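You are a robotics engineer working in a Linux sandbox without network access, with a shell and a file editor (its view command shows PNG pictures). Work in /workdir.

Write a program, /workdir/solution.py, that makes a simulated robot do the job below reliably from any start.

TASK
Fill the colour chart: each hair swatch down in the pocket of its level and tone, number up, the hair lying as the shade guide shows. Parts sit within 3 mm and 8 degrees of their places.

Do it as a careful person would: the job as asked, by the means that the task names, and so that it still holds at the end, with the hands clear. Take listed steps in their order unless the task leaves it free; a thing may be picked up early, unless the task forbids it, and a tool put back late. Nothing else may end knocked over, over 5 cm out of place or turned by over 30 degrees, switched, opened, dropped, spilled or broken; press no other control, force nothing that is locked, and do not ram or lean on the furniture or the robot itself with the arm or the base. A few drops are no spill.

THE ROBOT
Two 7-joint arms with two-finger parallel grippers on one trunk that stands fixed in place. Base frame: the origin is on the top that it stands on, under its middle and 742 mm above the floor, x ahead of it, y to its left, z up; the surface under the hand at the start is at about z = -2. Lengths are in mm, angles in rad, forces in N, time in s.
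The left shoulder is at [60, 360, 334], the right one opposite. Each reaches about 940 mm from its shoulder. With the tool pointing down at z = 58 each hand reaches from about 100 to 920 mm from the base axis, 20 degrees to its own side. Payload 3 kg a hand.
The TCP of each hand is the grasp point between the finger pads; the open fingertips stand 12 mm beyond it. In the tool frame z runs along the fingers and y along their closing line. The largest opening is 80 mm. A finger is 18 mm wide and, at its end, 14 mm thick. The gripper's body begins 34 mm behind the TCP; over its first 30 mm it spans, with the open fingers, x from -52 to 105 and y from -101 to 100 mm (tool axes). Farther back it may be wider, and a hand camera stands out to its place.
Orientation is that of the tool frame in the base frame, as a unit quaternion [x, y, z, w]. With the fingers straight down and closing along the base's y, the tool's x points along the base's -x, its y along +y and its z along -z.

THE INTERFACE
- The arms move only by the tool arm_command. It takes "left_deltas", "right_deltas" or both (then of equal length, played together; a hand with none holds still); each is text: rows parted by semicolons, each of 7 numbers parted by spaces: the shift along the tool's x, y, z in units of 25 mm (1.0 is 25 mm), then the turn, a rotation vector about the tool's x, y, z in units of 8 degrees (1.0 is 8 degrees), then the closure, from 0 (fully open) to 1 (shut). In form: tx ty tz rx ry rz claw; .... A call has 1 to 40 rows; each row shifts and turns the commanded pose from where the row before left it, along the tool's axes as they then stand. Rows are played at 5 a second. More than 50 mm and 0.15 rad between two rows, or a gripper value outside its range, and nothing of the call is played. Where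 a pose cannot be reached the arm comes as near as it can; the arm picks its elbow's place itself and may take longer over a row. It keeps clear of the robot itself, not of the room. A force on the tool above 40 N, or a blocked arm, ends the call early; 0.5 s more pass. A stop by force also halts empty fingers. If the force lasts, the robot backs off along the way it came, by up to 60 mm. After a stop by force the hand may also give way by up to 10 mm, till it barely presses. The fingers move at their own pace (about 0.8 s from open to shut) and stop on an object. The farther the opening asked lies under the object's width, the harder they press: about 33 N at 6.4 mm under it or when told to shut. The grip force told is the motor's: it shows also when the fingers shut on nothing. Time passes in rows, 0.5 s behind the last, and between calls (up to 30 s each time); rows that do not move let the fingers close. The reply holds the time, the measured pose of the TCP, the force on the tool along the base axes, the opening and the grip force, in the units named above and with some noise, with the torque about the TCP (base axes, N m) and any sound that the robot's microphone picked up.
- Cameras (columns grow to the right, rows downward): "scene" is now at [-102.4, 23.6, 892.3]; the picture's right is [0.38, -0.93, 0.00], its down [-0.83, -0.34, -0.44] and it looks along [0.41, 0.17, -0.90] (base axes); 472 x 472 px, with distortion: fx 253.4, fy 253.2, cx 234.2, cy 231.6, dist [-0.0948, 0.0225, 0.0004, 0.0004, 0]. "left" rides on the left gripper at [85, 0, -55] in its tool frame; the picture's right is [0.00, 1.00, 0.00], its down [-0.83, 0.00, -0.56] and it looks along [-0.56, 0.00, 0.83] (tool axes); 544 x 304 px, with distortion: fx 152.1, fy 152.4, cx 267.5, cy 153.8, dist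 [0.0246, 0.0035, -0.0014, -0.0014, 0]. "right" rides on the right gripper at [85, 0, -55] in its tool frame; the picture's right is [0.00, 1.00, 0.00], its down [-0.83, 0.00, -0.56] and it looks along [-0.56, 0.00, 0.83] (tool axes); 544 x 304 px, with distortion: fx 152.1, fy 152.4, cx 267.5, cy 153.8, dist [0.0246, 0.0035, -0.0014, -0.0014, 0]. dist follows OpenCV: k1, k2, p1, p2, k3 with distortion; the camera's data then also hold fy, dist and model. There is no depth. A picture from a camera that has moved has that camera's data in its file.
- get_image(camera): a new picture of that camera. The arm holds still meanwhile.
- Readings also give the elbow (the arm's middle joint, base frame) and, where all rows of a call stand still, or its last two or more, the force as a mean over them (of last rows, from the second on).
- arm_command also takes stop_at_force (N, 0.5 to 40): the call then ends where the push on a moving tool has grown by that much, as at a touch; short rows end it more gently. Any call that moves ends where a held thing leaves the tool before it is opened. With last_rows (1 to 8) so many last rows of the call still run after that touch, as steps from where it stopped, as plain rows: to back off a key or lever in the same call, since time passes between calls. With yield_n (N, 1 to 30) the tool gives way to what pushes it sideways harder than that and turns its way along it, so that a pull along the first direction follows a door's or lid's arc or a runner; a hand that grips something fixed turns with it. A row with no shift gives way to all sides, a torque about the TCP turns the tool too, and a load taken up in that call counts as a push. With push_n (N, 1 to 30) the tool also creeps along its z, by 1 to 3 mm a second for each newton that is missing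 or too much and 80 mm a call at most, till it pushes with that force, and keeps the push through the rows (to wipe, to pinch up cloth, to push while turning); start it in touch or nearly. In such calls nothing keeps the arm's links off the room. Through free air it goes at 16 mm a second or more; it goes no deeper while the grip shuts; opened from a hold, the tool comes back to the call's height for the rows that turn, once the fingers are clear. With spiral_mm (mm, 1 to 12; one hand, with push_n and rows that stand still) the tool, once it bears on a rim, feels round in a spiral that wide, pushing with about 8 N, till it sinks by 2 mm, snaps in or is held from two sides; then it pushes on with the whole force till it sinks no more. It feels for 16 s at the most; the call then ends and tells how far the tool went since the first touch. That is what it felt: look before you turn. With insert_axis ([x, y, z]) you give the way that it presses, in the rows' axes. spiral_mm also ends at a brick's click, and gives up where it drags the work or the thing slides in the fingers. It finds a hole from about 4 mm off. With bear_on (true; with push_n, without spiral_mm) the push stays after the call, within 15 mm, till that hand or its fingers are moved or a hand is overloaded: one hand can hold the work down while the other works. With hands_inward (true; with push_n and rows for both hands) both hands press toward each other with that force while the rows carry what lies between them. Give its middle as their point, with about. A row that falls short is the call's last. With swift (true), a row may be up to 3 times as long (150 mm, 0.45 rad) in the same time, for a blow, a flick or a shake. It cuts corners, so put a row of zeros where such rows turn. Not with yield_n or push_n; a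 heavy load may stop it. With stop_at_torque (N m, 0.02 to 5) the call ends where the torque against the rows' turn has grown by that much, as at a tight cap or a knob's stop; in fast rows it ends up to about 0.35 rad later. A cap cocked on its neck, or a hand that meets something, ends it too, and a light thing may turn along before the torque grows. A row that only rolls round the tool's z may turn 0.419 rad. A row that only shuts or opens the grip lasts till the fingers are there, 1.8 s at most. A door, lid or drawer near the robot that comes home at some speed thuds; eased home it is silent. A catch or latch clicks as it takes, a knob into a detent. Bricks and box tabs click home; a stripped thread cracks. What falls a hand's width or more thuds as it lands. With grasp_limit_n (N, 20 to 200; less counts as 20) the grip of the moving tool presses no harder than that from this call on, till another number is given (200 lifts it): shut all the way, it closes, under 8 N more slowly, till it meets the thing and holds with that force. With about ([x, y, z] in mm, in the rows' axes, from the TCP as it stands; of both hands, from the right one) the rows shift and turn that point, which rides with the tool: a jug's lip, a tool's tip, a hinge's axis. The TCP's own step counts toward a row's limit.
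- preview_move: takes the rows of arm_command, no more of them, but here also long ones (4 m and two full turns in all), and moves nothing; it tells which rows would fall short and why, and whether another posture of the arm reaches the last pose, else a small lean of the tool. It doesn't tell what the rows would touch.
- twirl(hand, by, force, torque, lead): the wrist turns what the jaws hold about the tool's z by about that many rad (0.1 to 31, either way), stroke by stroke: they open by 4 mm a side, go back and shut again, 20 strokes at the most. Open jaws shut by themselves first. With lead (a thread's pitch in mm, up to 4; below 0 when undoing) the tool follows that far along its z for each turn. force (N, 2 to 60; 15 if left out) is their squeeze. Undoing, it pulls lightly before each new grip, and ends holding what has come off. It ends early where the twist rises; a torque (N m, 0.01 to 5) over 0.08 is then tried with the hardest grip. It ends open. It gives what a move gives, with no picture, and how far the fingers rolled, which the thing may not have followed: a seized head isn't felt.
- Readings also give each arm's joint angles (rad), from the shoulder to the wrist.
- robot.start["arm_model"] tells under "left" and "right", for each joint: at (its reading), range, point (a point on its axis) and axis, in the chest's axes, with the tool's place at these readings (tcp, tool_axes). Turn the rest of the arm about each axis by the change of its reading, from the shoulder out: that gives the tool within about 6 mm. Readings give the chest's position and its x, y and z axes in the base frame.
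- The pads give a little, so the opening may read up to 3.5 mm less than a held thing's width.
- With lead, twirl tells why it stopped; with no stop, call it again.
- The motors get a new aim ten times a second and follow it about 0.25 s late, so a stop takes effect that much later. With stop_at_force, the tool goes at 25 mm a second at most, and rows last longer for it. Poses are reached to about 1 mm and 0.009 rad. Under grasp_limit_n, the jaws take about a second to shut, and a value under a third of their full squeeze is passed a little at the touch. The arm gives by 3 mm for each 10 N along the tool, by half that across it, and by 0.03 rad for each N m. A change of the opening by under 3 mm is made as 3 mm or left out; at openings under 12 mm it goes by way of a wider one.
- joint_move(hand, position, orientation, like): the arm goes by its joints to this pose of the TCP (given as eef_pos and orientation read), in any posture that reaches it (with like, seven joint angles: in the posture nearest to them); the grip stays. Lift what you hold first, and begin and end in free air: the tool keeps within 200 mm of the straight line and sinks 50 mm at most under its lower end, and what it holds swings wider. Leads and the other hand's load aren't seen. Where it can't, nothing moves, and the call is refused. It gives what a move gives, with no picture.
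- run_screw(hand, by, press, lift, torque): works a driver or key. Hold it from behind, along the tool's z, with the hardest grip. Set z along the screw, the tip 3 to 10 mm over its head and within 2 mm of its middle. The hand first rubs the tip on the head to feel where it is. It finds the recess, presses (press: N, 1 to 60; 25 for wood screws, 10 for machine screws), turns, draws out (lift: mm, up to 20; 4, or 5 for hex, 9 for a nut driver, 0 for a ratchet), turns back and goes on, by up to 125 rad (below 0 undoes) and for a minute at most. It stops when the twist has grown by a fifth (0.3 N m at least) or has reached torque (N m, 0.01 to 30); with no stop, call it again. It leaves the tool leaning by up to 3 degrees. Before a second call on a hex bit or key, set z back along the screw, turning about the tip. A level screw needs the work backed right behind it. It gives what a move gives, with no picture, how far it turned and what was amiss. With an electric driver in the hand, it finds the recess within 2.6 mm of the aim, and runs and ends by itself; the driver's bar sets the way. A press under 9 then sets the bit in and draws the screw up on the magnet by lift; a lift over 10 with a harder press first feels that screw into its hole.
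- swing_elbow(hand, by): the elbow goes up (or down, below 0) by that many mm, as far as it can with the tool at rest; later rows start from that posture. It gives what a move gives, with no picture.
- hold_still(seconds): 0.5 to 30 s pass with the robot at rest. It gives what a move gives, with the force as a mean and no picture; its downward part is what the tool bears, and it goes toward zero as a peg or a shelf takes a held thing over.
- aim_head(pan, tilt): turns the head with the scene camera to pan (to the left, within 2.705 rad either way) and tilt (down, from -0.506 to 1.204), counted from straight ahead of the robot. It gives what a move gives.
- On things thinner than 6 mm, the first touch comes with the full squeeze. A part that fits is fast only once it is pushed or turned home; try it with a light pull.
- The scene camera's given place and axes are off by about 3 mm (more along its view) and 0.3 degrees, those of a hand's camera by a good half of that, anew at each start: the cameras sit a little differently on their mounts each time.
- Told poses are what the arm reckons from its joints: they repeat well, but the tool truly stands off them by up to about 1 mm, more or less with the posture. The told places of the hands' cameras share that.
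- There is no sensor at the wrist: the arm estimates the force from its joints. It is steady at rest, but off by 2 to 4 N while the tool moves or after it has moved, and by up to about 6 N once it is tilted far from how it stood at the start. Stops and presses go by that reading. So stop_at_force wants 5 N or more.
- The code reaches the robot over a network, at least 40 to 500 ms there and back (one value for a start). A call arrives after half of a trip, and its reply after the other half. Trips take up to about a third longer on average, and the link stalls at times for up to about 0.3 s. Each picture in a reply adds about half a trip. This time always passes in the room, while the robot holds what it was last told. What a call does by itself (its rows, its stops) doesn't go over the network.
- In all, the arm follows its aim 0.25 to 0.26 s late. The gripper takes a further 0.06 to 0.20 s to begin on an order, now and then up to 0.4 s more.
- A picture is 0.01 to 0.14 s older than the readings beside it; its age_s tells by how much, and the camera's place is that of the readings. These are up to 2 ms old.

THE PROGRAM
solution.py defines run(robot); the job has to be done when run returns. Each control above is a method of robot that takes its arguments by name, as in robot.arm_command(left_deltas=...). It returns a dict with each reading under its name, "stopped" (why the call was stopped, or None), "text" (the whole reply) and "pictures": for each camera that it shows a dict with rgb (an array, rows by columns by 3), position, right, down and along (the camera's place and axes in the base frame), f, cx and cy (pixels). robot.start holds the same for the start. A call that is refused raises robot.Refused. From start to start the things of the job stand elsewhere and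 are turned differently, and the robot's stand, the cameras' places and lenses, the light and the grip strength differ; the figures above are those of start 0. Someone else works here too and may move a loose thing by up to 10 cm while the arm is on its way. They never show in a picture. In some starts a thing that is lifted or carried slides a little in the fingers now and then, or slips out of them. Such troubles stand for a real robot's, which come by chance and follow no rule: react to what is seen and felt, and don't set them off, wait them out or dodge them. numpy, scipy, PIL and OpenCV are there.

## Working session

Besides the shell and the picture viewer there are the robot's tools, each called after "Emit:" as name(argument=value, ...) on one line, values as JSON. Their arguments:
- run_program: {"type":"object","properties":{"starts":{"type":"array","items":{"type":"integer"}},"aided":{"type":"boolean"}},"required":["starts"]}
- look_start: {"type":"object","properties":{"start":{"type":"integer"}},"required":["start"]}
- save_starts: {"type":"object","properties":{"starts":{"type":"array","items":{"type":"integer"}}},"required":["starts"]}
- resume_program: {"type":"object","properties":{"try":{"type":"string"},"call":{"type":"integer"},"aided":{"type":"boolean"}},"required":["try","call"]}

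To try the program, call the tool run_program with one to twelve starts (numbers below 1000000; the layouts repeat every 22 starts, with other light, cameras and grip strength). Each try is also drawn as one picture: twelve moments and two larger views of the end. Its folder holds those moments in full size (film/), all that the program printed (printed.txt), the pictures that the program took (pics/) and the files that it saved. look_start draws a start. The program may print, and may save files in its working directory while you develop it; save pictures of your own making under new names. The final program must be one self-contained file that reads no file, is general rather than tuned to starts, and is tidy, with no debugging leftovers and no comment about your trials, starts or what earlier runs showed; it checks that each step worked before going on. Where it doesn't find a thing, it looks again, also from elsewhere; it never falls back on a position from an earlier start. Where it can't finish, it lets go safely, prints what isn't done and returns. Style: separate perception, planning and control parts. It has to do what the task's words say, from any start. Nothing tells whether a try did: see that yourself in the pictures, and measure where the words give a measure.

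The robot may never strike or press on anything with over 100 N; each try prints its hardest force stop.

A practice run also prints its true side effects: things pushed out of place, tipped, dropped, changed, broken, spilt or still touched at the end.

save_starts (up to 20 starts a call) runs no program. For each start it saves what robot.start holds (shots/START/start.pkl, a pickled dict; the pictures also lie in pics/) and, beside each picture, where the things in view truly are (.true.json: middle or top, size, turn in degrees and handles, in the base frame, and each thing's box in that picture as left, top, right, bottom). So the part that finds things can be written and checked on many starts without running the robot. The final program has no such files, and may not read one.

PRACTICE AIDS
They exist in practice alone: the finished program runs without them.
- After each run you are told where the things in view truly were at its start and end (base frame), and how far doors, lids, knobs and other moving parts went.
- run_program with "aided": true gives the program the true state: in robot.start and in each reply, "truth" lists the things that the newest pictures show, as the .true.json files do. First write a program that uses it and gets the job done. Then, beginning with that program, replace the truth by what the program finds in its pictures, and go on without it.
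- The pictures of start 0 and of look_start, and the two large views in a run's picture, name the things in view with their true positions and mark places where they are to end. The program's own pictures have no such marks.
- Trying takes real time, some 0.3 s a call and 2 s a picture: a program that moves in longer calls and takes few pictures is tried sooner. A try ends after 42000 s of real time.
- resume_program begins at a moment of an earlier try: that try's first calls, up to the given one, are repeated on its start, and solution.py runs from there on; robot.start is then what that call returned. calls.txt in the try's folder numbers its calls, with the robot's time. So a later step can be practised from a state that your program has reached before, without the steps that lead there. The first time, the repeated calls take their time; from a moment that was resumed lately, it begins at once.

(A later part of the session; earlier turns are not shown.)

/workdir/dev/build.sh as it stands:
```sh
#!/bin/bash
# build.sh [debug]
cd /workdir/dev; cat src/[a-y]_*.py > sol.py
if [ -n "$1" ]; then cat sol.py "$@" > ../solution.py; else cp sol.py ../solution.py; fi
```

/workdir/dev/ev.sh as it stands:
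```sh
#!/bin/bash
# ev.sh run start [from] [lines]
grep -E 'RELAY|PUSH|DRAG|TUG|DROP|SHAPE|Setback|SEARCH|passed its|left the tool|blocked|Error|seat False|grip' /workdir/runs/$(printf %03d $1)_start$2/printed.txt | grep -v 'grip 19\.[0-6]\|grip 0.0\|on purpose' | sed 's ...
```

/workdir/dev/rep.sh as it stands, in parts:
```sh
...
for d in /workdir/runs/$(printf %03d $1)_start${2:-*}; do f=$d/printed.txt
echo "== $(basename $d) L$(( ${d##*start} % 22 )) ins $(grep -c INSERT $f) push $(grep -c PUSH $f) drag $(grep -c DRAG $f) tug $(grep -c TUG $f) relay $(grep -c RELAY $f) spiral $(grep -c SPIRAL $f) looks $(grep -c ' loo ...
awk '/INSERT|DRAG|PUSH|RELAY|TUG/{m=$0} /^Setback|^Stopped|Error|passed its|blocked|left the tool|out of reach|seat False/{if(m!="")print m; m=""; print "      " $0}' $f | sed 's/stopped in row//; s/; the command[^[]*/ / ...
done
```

```bash
cd /workdir/dev; cat src/c_planning.py | tail -n +401; cat src/d_control.py
```

```text
    grasps = []
    for point, side, (heading, pitch) in itertools.product(((0, -19, 13), (0, -24, 12)), finger_offsets(opening), angles):
        tool = moved(pointing_down(heading), point) @ pose_of(turn=(0, pitch, 0)) @ shift(9 * np.sign(pitch), side, -FINGERTIP)
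        if gap_to(tool, block, finger_boxes(opening)) > 1 and gap_to(tool, SWATCH_POINTS, HAND_BOXES) > 3:
            grasps.append(Grasp(tool, 0, opening, 2 * abs(pitch) + 0.5 * (opening > 0) - point[1] / 20))
    return grasps


def slide_ways(direction):
    """The kinds of slide, each with grasps of one opening."""
    ways = [("tug", tuggers())] + [("push", pushers(direction, opening)) for opening in (0, FULL_OPENING)]
    return [way for way in ways + [("drag", draggers(opening)) for opening in (0, FULL_OPENING)] if way[1]]


def squeezed(held, grasp):
    """A swatch's pose in the tool's frame once the closing fingers have centred and aligned it."""
    error = held @ grasp.tool
    return pose_of(place_of(error) * (1, 0, 1), turn_between(np.eye(4), error) * (0, 1, 0)) @ inverse(grasp.tool)


def tools_for(swatches, grasps):
    """The tool's pose for each grasp (columns) at each swatch pose (rows)."""
    return np.reshape(swatches, (-1, 1, 4, 4)) @ np.array([grasp.tool for grasp in grasps])


def visit_costs(room, swatches, grasps, opening=None):
    """Cost of coming down with each grasp to each swatch pose and going up again."""
    tools = tools_for(swatches, grasps).reshape(-1, 4, 4)
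    opening = opening or grasps[0].opening
    costs = room.judge(tools, opening)
    able = np.isfinite(costs)
    if able.any():
        costs[able] = np.maximum(costs[able], room.judge(moved(tools[able], LIFT * UP), opening))
    return costs.reshape(-1, len(grasps))


@dataclass
class Move:
    """One handling of a swatch: how it is taken and where it is left."""

    cost: float
    kind: str = None
    swatch: Swatch = None
    hand: str = None
    grasp: Grasp = None
    target: np.ndarray = None


def cheapest(moves):
    return min([Move(np.inf), *moves], key=lambda move: move.cost)


class Planner:
    """Chooses what to do next, with which hand and from where to look."""

    def __init__(self, arms, scene):
        self.arms, self.scene = arms, scene
        self.failures = {hand: [] for hand in HANDS}
        self.seating = {}
        self.rests = {hand: self.rest_pose(arm) for hand, arm in arms.items()}
        self.rest_joints = {hand: arm.solve(self.rests[hand][None])[0][0] for hand, arm in arms.items()}

    def rest_pose(self, arm):
        poses = arm.rest_poses()
        return poses[np.minimum(self.scene.table.wall_distance(place_of(poses)), 125).argmax()]

    def room(self, hand, without=None, other_joints=None, also=()):
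        other = other_hand(hand)
        swatches = [swatch.pose for swatch in self.scene.swatches if swatch is not without] + list(also)
        joints = self.rest_joints[other] if other_joints is None else other_joints
        return Room(self.arms[hand], self.arms[other], joints, self.scene, swatches)

    def seating_costs(self, hand, swatch):
        if (hand, swatch.shade) not in self.seating:
            chart = self.scene.chart
            room = self.room(hand, swatch, also=[chart.pocket(shade) for shade in SHADES if shade != swatch.shade])
            costs = visit_costs(room, chart.pocket(swatch.shade), GRASPS, BLOCK_WIDTH + RELEASE_GAP)
            self.seating[hand, swatch.shade] = costs[0]
        return self.seating[hand, swatch.shade]

    def taking_costs(self, hand, swatch, poses, grasps):
        """Cost of each grasp (columns) at each pose (rows); it is higher near what has failed before."""
        costs = visit_costs(self.room(hand, swatch), poses, grasps) + [grasp.cost for grasp in grasps]
        for failed in self.failures[hand]:
            change = inverse(failed) @ tools_for(poses, grasps)
            likeness = 0.2 + 0.8 * np.exp(6 * (np.trace(change, axis1=-2, axis2=-1) - 4))
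            costs += FAILURE_COST * likeness * np.exp(-(length(place_of(change)) / 20) ** 2)
        return costs

    def note_failure(self, move):
        self.failures[move.hand].append(move.swatch.pose @ move.grasp.tool)

    def onward_costs(self, swatch, poses, count=len(GRASPS)):
        """Cost of the next handling of a swatch that is left at each of these poses."""
        if tilt_of(poses[0]) > OVERTURNED:
            grasps = fitting(turning_grasps(poses[0], self.scene.chart.table))
        else:
            grasps = carrying_grasps(poses[0], GRASPS[:count])
        costs = [np.full(len(poses), HARD)]
        for hand in HANDS if grasps else ():
            seating = np.minimum(self.seating_costs(hand, swatch)[:count], 2 * RELAY_COST) if swatch.level else 0
            costs.append((self.taking_costs(hand, swatch, poses, grasps) + seating).min(1))
        return np.min(costs, 0)

    def pocket_free(self, swatch):
        """Whether no other swatch lies astray on the chart at or beside this one's pocket."""
        seated = Swatch(self.scene.chart.pocket(swatch.shade))
        others = [transform(other.pose, [BLOCK_MIDDLE, (0, -40, 4)]) for other in self.scene.astray() if other is not swatch]
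        return all(seated.distance(block) > NEIGHBOURHOOD and seated.distance(hair) > 28 for block, hair in others)

    def insertion(self, hand, swatch):
        costs = self.taking_costs(hand, swatch, swatch.pose, GRASPS)[0] + self.seating_costs(hand, swatch)
        return Move(costs.min(), "insert", swatch, hand, GRASPS[costs.argmin()], self.scene.chart.pocket(swatch.shade))

    def free_places(self, room, near, count=24):
        """Swatch poses on bare table, the nearest first."""
        chart = self.scene.chart
        points = transform(chart.pose, grid(span(440, 40), span(320, 40), [0]))
        places = []
        for point in sorted(points, key=lambda point: length(point - near) + 0.5 * length(point - place_of(chart.pose))):
            poses = level_pose(*point, np.arange(8) * np.pi / 4) @ shift(y=20)
            if room.ground_slack(poses[:1]) > 20:
                places.append(poses[room.ground_slack(poses) > 20])
                if len(places) == count:
                    break
        return np.vstack(places)

    def lay_downs(self, hand, swatch, grasp, near):
        """Moves that leave a swatch where one of the hands can take it on, the best first."""
        room = self.room(hand, swatch)
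        places = rested(self.free_places(room, near) @ turned(swatch.pose, grasp), room.chart.table + 3 * (not swatch.level))
        costs = visit_costs(room, places, [grasp])[:, 0] + self.onward_costs(swatch, places, 2)
        costs += length(place_of(places) - near) / 500
        return [Move(costs[i], "relay", swatch, hand, grasp, places[i]) for i in np.argsort(costs) if np.isfinite(costs[i])]

    def relay(self, hand, swatch, grasps):
        """Take the swatch with the best of these grasps, and put it down where it is easier to handle."""
        grasps = fitting(grasps)
        taking = self.taking_costs(hand, swatch, swatch.pose, grasps)[0] if grasps else [np.inf]
        if np.isinf(min(taking)):
            return Move(np.inf)
        move = cheapest(self.lay_downs(hand, swatch, grasps[taking.argmin()], place_of(swatch.pose)))
        return replace(move, cost=move.cost + taking.min() + RELAY_COST)

    def lanes(self, swatch):
        """The directions in which there is free table to slide a swatch: cost, direction and the poses on the way."""
        room = self.room(HANDS[0], swatch)
        least = min(5.0, room.ground_slack(swatch.pose[None])[0] - 1)
        distances, open_ground = np.arange(10, 210, 10), room.open_ground()
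        for direction in np.arange(24) * np.pi / 12:
            lane = swatch.pose @ pose_of(distances[:, None] * (np.cos(direction), np.sin(direction), 0))
            free = (np.minimum.accumulate(room.ground_slack(lane)) > least).sum()
            stops = [stop for stop in (2, 5, 8, 13, 19) if stop < free]
            if stops:
                swerved = (lane[stops, None] @ level_pose(0, -10, 0, span(0.6, 0.6)) @ shift(y=10)).reshape(-1, 4, 4)
                costs = self.onward_costs(swatch, swerved, 6).reshape(len(stops), -1).mean(1) / 2
                costs += length(place_of(lane[stops, None]) - open_ground).min(1) / 20 + distances[stops] / 70
                yield costs.min(), direction, lane[:min(stops[costs.argmin()] + 1, LONGEST_SLIDE // 10)]

    def slide(self, swatch):
        """Tug, push or drag the swatch toward where it can be taken."""
        best = Move(np.inf)

        @functools.cache
        def best_starts(hand, grasps):
            costs = self.taking_costs(hand, swatch, swatch.pose, grasps)[0]
            return {grasps[i]: costs[i] for i in np.argsort(costs)[:8] if np.isfinite(costs[i])}

        for cost, direction, lane in sorted(self.lanes(swatch), key=lambda lane: lane[0]):
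            for (kind, grasps), hand in itertools.product(slide_ways(direction), HANDS):
                starts = cost + SLIDE_COSTS[kind] < best.cost and best_starts(hand, tuple(grasps))
                if starts:
                    ways = visit_costs(self.room(hand, swatch), lane[::-2], list(starts)).max(0)
                    best = cheapest([best] + [Move(cost + SLIDE_COSTS[kind] + 0.7 * start + 0.3 * way, kind, swatch, hand, grasp, lane[-1])
                                              for (grasp, start), way in zip(starts.items(), ways)])
        return best

    def best_move(self, swatches, active):
        """The easy swatches go first, which makes room round the hard ones."""
        scene = self.scene
        ready = [swatch for swatch in swatches if swatch.level and not scene.seated(swatch) and self.pocket_free(swatch)]
        moves = [self.insertion(hand, swatch) for hand in HANDS for swatch in ready]
        easy = [move for move in moves if move.cost < EASY]
        if easy:
            return min(easy, key=lambda move: move.cost + CHANGE_COST * (move.hand != active))
        for swatch in swatches:
            on_table = not scene.seated(swatch) and swatch not in scene.astray()
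            turns = turning_grasps(swatch.pose, scene.chart.table) if on_table else []
            ways = [self.relay(hand, swatch, turns) for hand in HANDS]
            if cheapest(ways).kind is None:
                ways = [self.relay(hand, swatch, carrying_grasps(swatch.pose, GRASPS + SPARE_GRASPS)) for hand in HANDS]
            moves += ways + ([self.slide(swatch)] if on_table and swatch.level else [])
        return cheapest(moves)

    def next_move(self, swatches, active):
        """What lies astray on the chart is cleared first, if need be by lifting its neighbours out of their pockets."""
        scene = self.scene
        astray = scene.astray()
        neighbours = [[other] for swatch in astray for other in scene.near(block_middle(swatch.pose), NEIGHBOURHOOD) if other not in astray]
        for group in (astray, *neighbours, scene.loose()):
            move = self.best_move([swatch for swatch in group if swatch in swatches], active)
            if move.kind:
                break
        return move

    def stands_over(self, move):
        """Where to look from before taking a swatch: the camera over it if there is room, then the fingers."""
        hover = moved(move.swatch.pose @ move.grasp.tool, LIFT * UP)
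        aside = (place_of(move.swatch.pose) - transform(hover, [CAMERA_PLACE])[0]) * (1, 1, 0)
        way = moved(hover, np.linspace(0, 0.9, 7)[:, None] * aside)
        costs = self.room(move.hand).judge(way, move.grasp.opening)
        clear = way[np.maximum.accumulate(costs) < costs[0] + 1]
        return [clear[-1], hover] if len(clear) > 2 and length(aside) > 30 else [hover]

    def chart_outlooks(self):
        """Tool poses from which a hand camera sees the whole chart with its headings."""
        places = [(-20, -65, 180), (-20, -30, 205), (-40, -90, 160), (10, -50, 230)]
        return [self.scene.chart.pose @ moved(pointing_down(-np.pi / 2), place) for place in places]

    def outlooks(self, point, height, tools, earlier=()):
        """Hands and tool poses from which to look at a point, the best first.

        tools are where the hands are now; the direction is to differ from those of earlier views.
        """
        sideways = (0, -height - 40, height + 40) if earlier else (0,)
        heading, pitch, ahead, aside, far = grid(np.arange(12) * np.pi / 6, span(0.6, 0.3), (65, 20), sideways, (1, 1.4)).T
        poses = moved(pointing_down(heading), point) @ pose_of(turn=pitch[:, None] * (0, 1, 0))
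        poses = poses @ pose_of(-np.column_stack([ahead, aside, height * far]))
        directions = unit(transform(poses, [CAMERA_PLACE])[:, 0] - point)
        poor = 4 * (1 - directions[:, 2]) + 2 * (far - 1) + abs(pitch)
        for view in earlier:
            poor += 6 * np.exp(-(length(directions - unit(place_of(view.pose) - point)) / 0.7) ** 2)
        poor[place_of(poses)[:, 2] < point[2] + LIFT] = np.inf
        choices = []
        for hand, tool in tools.items():
            way = length(place_of(poses) - place_of(tool)) / 400 + abs(wrapped(heading - heading_and_lean(tool)[0])) / 3
            costs = self.room(hand).judge(poses, FULL_OPENING) + poor + way
            choices += [(costs[i], hand, poses[i]) for i in np.argsort(costs)[:3] if np.isfinite(costs[i])]
        return [choice[1:] for choice in sorted(choices, key=lambda choice: choice[0])]


def tools_at(states):
    """Tool poses from rows of x, y, z, wound heading and the leans about x and y."""
    lean = np.concatenate([states[..., 4:], np.zeros_like(states[..., :1])], -1)
    return moved(pointing_down(states[..., 3], lean), states[..., :3])


def state_of(arm, tool, joints):
    return np.r_[place_of(tool), arm.wound_heading(tool, joints), heading_and_lean(tool)[1][:2]]


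def rows_needed(change):
    return np.hypot(length(change[..., :3]) / ROW_LENGTH, 1.1 * length(change[..., 3:]) / ROW_TURN)


def states_between(start, goal, density=1):
    return np.linspace(start, goal, int(density * rows_needed(goal - start)) + 2)[1:]


def via_states(start, goal, count=40):
    """States that a detour may pass: near its two ends and scattered between them."""
    random = np.random.default_rng(0)
    shares = np.r_[np.zeros((count, 6)), np.ones((count, 6)), random.random((2 * count, 2)).repeat(3, 1)]
    states = start + shares * (goal - start)
    spread = random.uniform(40, 260, (len(states), 1))
    states[:, :3] += spread * random.uniform((-1, -1, -0.5), (1, 1, 1), (len(states), 3))
    states[:, 2] = np.maximum(states[:, 2], min(start[2], goal[2]))
    states[2 * count:, 4:] = 0
    return states


def routes(room, tool, joints, goal_tool, opening, held=None):
    """Clear ways to a tool pose, as stacks of poses and of their usual postures, the shortest first."""
    arm = room.arm
    ends = np.array([state_of(arm, tool, joints), state_of(arm, goal_tool, arm.solve(goal_tool[None])[0][0])])

    def slacks(states):
        tools = tools_at(states)
        postures, reached = arm.solve(tools, states[:, 3])
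        gaps = [reached - 0.5, room.finger_slack(tools, opening) - 12, room.body_slack(tools, postures) - 4, -room.intrusion(tools)]
        return np.array(gaps + ([] if held is None else [room.load_slack(tools @ held)]))

    allowed = np.minimum(slacks(ends).min(1, keepdims=True), 0) - 0.3
    nodes = np.vstack([ends, via_states(*ends)])
    nodes = nodes[(slacks(nodes) > allowed).all(0)]
    costs = rows_needed(nodes[:, None] - nodes) + 1

    @functools.cache
    def clear(a, b):
        return (slacks(states_between(nodes[a], nodes[b], 2)) > allowed).all()

    for _ in range(400):
        distances, towards_goal = dijkstra(costs, indices=1, return_predecessors=True)
        if np.isinf(distances[0]):
            return
        path = [0]
        while path[-1] != 1:
            path.append(towards_goal[path[-1]])
        legs = list(zip(path, path[1:]))
        blocked = next((leg for leg in legs if not clear(*leg)), None)
        if blocked is None:
            states = np.vstack([ends[:1]] + [states_between(nodes[a], nodes[b]) for a, b in legs])
            yield tools_at(states), arm.solve(tools_at(states), states[:, 3])[0]
            blocked = max(legs, key=lambda leg: costs[leg])
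        costs[blocked] = costs[blocked[::-1]] = 0
        for node in set(blocked) - {0, 1}:
            costs[node] *= 1.15
            costs[:, node] *= 1.15


def safe_stretch(room, joints, tools, postures):
    """Index of the last pose of a route before the elbow, left to itself, strays too far from its usual place."""
    tracked = room.arm.track(joints, tools)
    stray = length(room.arm.balls(tracked) - room.arm.balls(postures)).max(1)
    safe = (room.body_slack(tools, tracked) > np.minimum(room.body_slack(tools, postures) - 3, 5)) & (stray < MOST_STRAY)
    return int(np.cumprod(safe[1:]).sum())


# ----------------------------------------------------------------------------
# Control
# ----------------------------------------------------------------------------

MOST_ROWS = 40
TOUCH_FORCE = 8.0
SEATING_FORCE = 12.0
SEAT_TOLERANCE = 1.5
PAD_GIVE = 0.8
LIGHT_GRIP, FULL_GRIP = 20, 200
POSTURE_STEP = 0.3


class Setback(Exception):
    """A step didn't turn out as it should."""


class Hand:
    """One arm with its gripper and its camera."""

    def __init__(self, robot, name, readings):
        self.robot, self.name, self.readings = robot, name, readings
        self.aim = self.tool
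        self.opening = FULL_OPENING
        self.mount, self.blur = np.eye(4), 0.8

    def reading(self, key):
        return np.array(self.readings[f"{self.name}_{key}"], float)

    @property
    def tool(self):
        return pose_of(self.reading("eef_pos"), Rotation.from_quat(self.reading("orientation")).as_rotvec())

    @property
    def joints(self):
        return self.reading("joint angles")

    @property
    def width(self):
        return float(self.reading("gripper_width"))

    def look(self):
        view = View(self.robot.get_image(camera=self.name)["pictures"][self.name], self.mount, self.blur)
        view.hide_gripper(self.tool, self.width)
        return view

    def deltas(self, poses):
        rows = []
        for before, after in zip([self.aim, *poses], poses):
            row = (*place_of(inverse(before) @ after) / 25, *np.degrees(turn_between(before, after)) / 8, 1 - self.opening / FULL_OPENING)
            rows.append(" ".join(f"{value:.5f}" for value in row))
        return {f"{self.name}_deltas": "; ".join(rows)}

    def can_follow(self, poses):
        some = np.unique(np.linspace(0, len(poses) - 1, MOST_ROWS).round().astype(int))
        return "fall short" not in self.robot.preview_move(**self.deltas(poses[some]))["text"]

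    def follow(self, poses, **options):
        """Move through the poses, one to a row; tells whether nothing stopped the arm."""
        for first in range(0, len(poses), MOST_ROWS):
            part = poses[first:first + MOST_ROWS]
            self.readings.update(self.robot.arm_command(**self.deltas(part), **options))
            if self.readings["stopped"] or "out of reach" in self.readings["text"]:
                self.aim = self.tool
                return False
            self.aim = part[-1]
        return True

    def travel(self, poses):
        """Follow a route through free air, where the measured pose also tells of the commanded one."""
        arrived = self.follow(poses)
        error = place_of(self.tool) - place_of(self.aim)
        self.aim = moved(self.aim, 0.6 * error) @ pose_of(turn=0.3 * turn_between(self.aim, self.tool))
        return arrived

    def move(self, goal, step=5.0, force=TOUCH_FORCE):
        """Go in a straight line, but stop at a touch."""
        return self.follow(straight_line(self.aim, goal, step), stop_at_force=force)

    def descend(self, goal, last, step=2.0):
        """Come straight down on a pose, in short rows over the last mm; tells whether nothing was met."""
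        above = moved(goal, last * UP)
        return self.follow(np.vstack([straight_line(self.aim, above, 5), straight_line(above, goal, step)]), stop_at_force=TOUCH_FORCE)

    def reach_down(self, goal):
        """Come down beside a swatch; tells whether the fingers got there."""
        return self.descend(goal, BLOCK_HEIGHT) or self.height_over(goal) < 3

    def touch_down(self, goal, doubt):
        """Come down until something bears the tool; tells whether that was within the doubt of the goal's height."""
        return not self.descend(moved(goal, -(doubt + 3) * UP), 2 * doubt + 4, 1.5) and abs(self.height_over(goal)) < doubt

    def height_over(self, pose):
        return self.tool[2, 3] - pose[2, 3]

    def seat(self, goal, grasp):
        """Lower the held block into its pocket, feeling for it if need be; tells whether it went in."""
        above = moved(goal, (RIM_HEIGHT + 2) * UP)
        if self.descend(above, 4):
            self.settle(above)
            self.move(moved(self.aim, -(self.height_over(goal) + 3) * UP), 1.6, SEATING_FORCE)
        tolerance = SEAT_TOLERANCE
        if tolerance < self.height_over(goal) < 2 * RIM_HEIGHT and self.holds(grasp):
            self.press([self.aim] * 2, spiral_mm=4)
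            if "it sank" in str(self.readings["stopped"]):
                tolerance = RIM_HEIGHT
        return self.height_over(goal) < tolerance and self.holds(grasp)

    def tug(self, way):
        """Pinch what lies between the fingers, draw it along the table and let go of it."""
        opening = self.opening
        self.grip(0, LIGHT_GRIP)
        self.move(moved(self.aim, way), 4.0, SEATING_FORCE)
        self.grip(opening)

    def push(self, way):
        """Push what lies before the fingers along the table and draw back from it."""
        ahead = RUN_UP * unit(way)
        self.move(moved(self.aim, way + ahead), 4.0)
        self.move(moved(self.aim, -ahead))

    def drag(self, way):
        """Press lightly on what the fingertip touches and take it along."""
        self.press([self.aim] * 3 + list(straight_line(self.aim, moved(self.aim, way), 4.0)))

    def press(self, poses, **options):
        self.follow(poses, push_n=TOUCH_FORCE, insert_axis=(-self.aim[2, :3]).tolist(), **options)
        self.aim = self.tool

    def holds(self, grasp):
        return abs(self.width + PAD_GIVE - grasp.width) < grasp.tolerance

    def rise(self, height):
        return self.follow(straight_line(self.aim, moved(self.aim, height * UP), 12))

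    def settle(self, goal):
        """Take out what is left between the measured pose and the goal."""
        for _ in range(3):
            error = place_of(goal) - place_of(self.tool)
            if length(error[:2]) < 0.35:
                break
            self.move(moved(self.aim, error))

    def grip(self, opening, limit=FULL_GRIP):
        self.opening = opening
        self.follow([self.aim], grasp_limit_n=limit)

    def take_posture(self, joints):
        """Swing the arm into a posture, in steps so small that the tool stays where it is."""
        position, orientation = self.reading("eef_pos").tolist(), self.reading("orientation").tolist()
        change = abs(self.joints - joints).max()
        if change > 0.1:
            with contextlib.suppress(self.robot.Refused):
                for like in np.linspace(self.joints, joints, int(change / POSTURE_STEP) + 2)[1:].tolist():
                    self.readings.update(self.robot.joint_move(hand=self.name, position=position, orientation=orientation, like=like))
                    self.aim = self.tool
```

```bash
cd /workdir/dev; cat dbg.py; sed -i 's/INSERT|DRAG|PUSH|RELAY/INSERT|DRAG|PUSH|RELAY|TUG/; s/drag \$(grep -c DRAG \$f)/drag $(grep -c DRAG $f) tug $(grep -c TUG $f)/' rep.sh; sed -i "s/'RELAY|PUSH|DRAG|/'RELAY|PUSH|DRAG|TUG|/" ev.sh; cat rep.sh | head -5
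```

```text
# ---- debug wrapper ----
import time, pickle, traceback
np.set_printoptions(suppress=True,precision=2,linewidth=220)
LOG=[];DBG={'truth':[]}
def _p(*a): print('%6.1f'%DBG['job'].hands['left'].readings['clock'],*a)
def _pp(P): return '%s %.1f'%(place_of(P).round(1),np.degrees(yaw_of(P)))+(' tilt %.0f'%np.degrees(tilt_of(P)) if tilt_of(P)>.02 else '')
def _wrap(cls,name,after=None,before=None):
    f=getattr(cls,name)
    def g(self,*a,**k):
        if before: before(self,*a,**k)
        r=f(self,*a,**k)
        if after: after(self,r,*a,**k)
        return r
    setattr(cls,name,g)
class _R:
    def __init__(s,r): s.r=r;s.start=r.start;s.Refused=r.Refused;s.n=0
    def __getattr__(s,k):
        f=getattr(s.r,k)
        def g(**a):
            r=f(**a);s.n+=1
            if k=='get_image':
                DBG['truth']=r.get('truth',[]);c=a['camera'];j=DBG['job'];h=j.hands.get(c)
                LOG.append(dict(n=s.n,cam=c,truth=DBG['truth'],tool=h and h.tool,width=h and h.width,mount=h and h.mount,blur=h and h.blur,phase=DBG.get('phase'),chart=j.scene and j.scene.chart.pose,guide=j.scene and j.scene.guide,notes=[]))
            if k=='preview_move' and 'short' in r['text']: _p('   PREVIEW',r['text'][:170],'...',r['text'][-130:])
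            if k=='arm_command' and (r['stopped'] or 'out of reach' in r['text']):
                h=[x for x in HANDS if x+'_deltas' in a][0];_p('   STOP #%d'%s.n,(r['stopped'] or r['text'][r['text'].index('out of reach'):])[:130],r[h+'_eef_pos'],r[h+'_ft_force'],r[h+'_gripper_width'])
            if 'spiral_mm' in a: _p('   SPIRAL',[x[-22:] for x in r['text'].split('\n') if 'first touch' in x])
            if k=='joint_move': _p('   posture',a['hand'],np.array(a['position']),DBG['job'].hands[a['hand']].joints[2],'->',r[a['hand']+'_joint angles'][2],round(a['like'][2],2),r['stopped'] or '')
            return r
        return g
def _move(self,m):
    DBG['phase']=m.kind;_p('#%d'%self.robot.n,m.kind.upper(),m.swatch.shade,m.hand,'cost %.1f'%m.cost,_pp(m.swatch.pose),'h%d p%d'%(np.degrees(heading_and_lean(m.grasp.tool)[0]).round(),np.degrees(np.arcsin(m.grasp.tool[2,0])).round()),'' if m.kind=='insert' else 'op%d turn%d '%(m.grasp.opening,np.degrees(m.grasp.turn))+_pp(m.target))
for _k in ('insert','relay','slide'): _wrap(Job,_k,before=_move)
_wrap(Job,'look_at',before=lambda s,p,h=0,e=():(DBG.update(phase='look'),_p('#%d'%s.robot.n,'look',p.round(),h,len(e) or '')))
_wrap(Job,'search',before=lambda s:_p('SEARCH',s.scene.lacking()),after=lambda s,r:_p('search done',s.scene.lacking(),len(s.scene.swatches)))
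_wrap(Job,'study_chart',lambda s,r,n:_p('chart',n,r,_pp(s.scene.chart.pose),s.scene.chart.levels,s.scene.chart.tones,'blur %.1f'%s.hands[n].blur,'mount',place_of(s.hands[n].mount),np.degrees(turn_between(np.eye(4),s.hands[n].mount))))
_wrap(Job,'find_scene',lambda s,r:_p('guide',_pp(s.scene.guide@shift(0,96.5)),[(t['centre'],t['yaw']) for l in LOG for t in l['truth'] if t['name']!='hair swatch'][:1]))
_wrap(Hand,'seat',lambda s,r,g,*a:_p('   seat',r,(place_of(s.tool)-place_of(g))@g[:3,:3],'F',s.reading('ft_force'),s.width))
_fn=find_numbers
def find_numbers(view,*a):
    t=time.time();R=_fn(view,*a);LOG[-1]['notes']+=[('read',r.pose,r.scores,r.sharpness) for r in R]
    _p('   read',' '.join('%s(%.2f/%.1f/%.1f)'%(r.shade,r.scores.max(),r.sharpness,-np.sort(r.evidence)[-2]) for r in R),'%.1fs'%(time.time()-t));return R
_fh=find_held
def find_held(view,tool,held,shade,*a):
    P=tool@held;F=refine(P,(.5,3,3,.15,.01,.02),number_clues([view],shade));r=_fh(view,tool,held,shade,*a);LOG[-1]['notes'].append(('held',held,shade,r))
    _p('   held',place_of(inverse(P)@F),np.degrees(turn_between(P,F)),clue_scores(number_clues([view],shade),P),clue_scores(number_clues([view],shade),F),'' if r is held else 'LOST' if r is None else ('SLID',place_of(inverse(held)@r),np.degrees(turn_between(held,r))));return r
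_fs=find_shape
def find_shape(*a):
    r=_fs(*a);_p('   SHAPE',None if r is None else _pp(r));LOG[-1]['notes'].append(('shape',r));return r
_wrap(Hand,'grip',lambda s,r,o,*a:o or _p('   grip',s.width))
_lp=locate_pocket
def locate_pocket(view,chart,shade,filled):
    r=_lp(view,chart,shade,filled);LOG[-1]['notes'].append(('pocket',r,shade,set(filled)));_p('   pocket',place_of(inverse(chart.pocket(shade))@r));return r
_wrap(Job,'__init__',lambda s,r,*a:DBG.update(job=s))
_run=run
def run(robot):
    t=time.process_time()
    try: _run(_R(robot))
    except Exception: print(traceback.format_exc())
    pickle.dump(LOG,open('log.pkl','wb'));print('cpu %.0f'%(time.process_time()-t),'pics',len(LOG));print(' '*2300+'.')
_wrap(Job,'trace',lambda s,r,*a:[_p('   TRUE',[(t['centre'],t['yaw'],t['tilt']) for t in T]) for T in [[t for t in DBG['truth'] if t['name']=='hair swatch' and t['tilt']>2]] if T])
#!/bin/bash
# rep.sh run [start]
for d in /workdir/runs/$(printf %03d $1)_start${2:-*}; do f=$d/printed.txt
echo "== $(basename $d) L$(( ${d##*start} % 22 )) ins $(grep -c INSERT $f) push $(grep -c PUSH $f) drag $(grep -c DRAG $f) tug $(grep -c TUG $f) relay $(grep -c RELAY $f) spiral $(grep -c SPIRAL $f) looks $(grep -c ' look ' $f) post $(grep -c posture $f) prev $(grep -c PREVIEW $f) slid $(grep -c SLID $f) | $(grep '^cpu' $f) | $(grep '^All\|^Not in' $f)"
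awk '/INSERT|DRAG|PUSH|RELAY|TUG/{m=$0} /^Setback|^Stopped|Error|passed its|blocked|left the tool|out of reach|seat False/{if(m!="")print m; m=""; print "      " $0}' $f | sed 's/stopped in row//; s/; the command[^[]*/ /; s/  */ /g' | cut -c1-170 | head -${3:-14}
```

```bash
cd /workdir/dev; cp -r src src_v4; ./build.sh dbg.py; python3 -c "import ast;ast.parse(open('/workdir/solution.py').read())"
```

```text
(no output)
```

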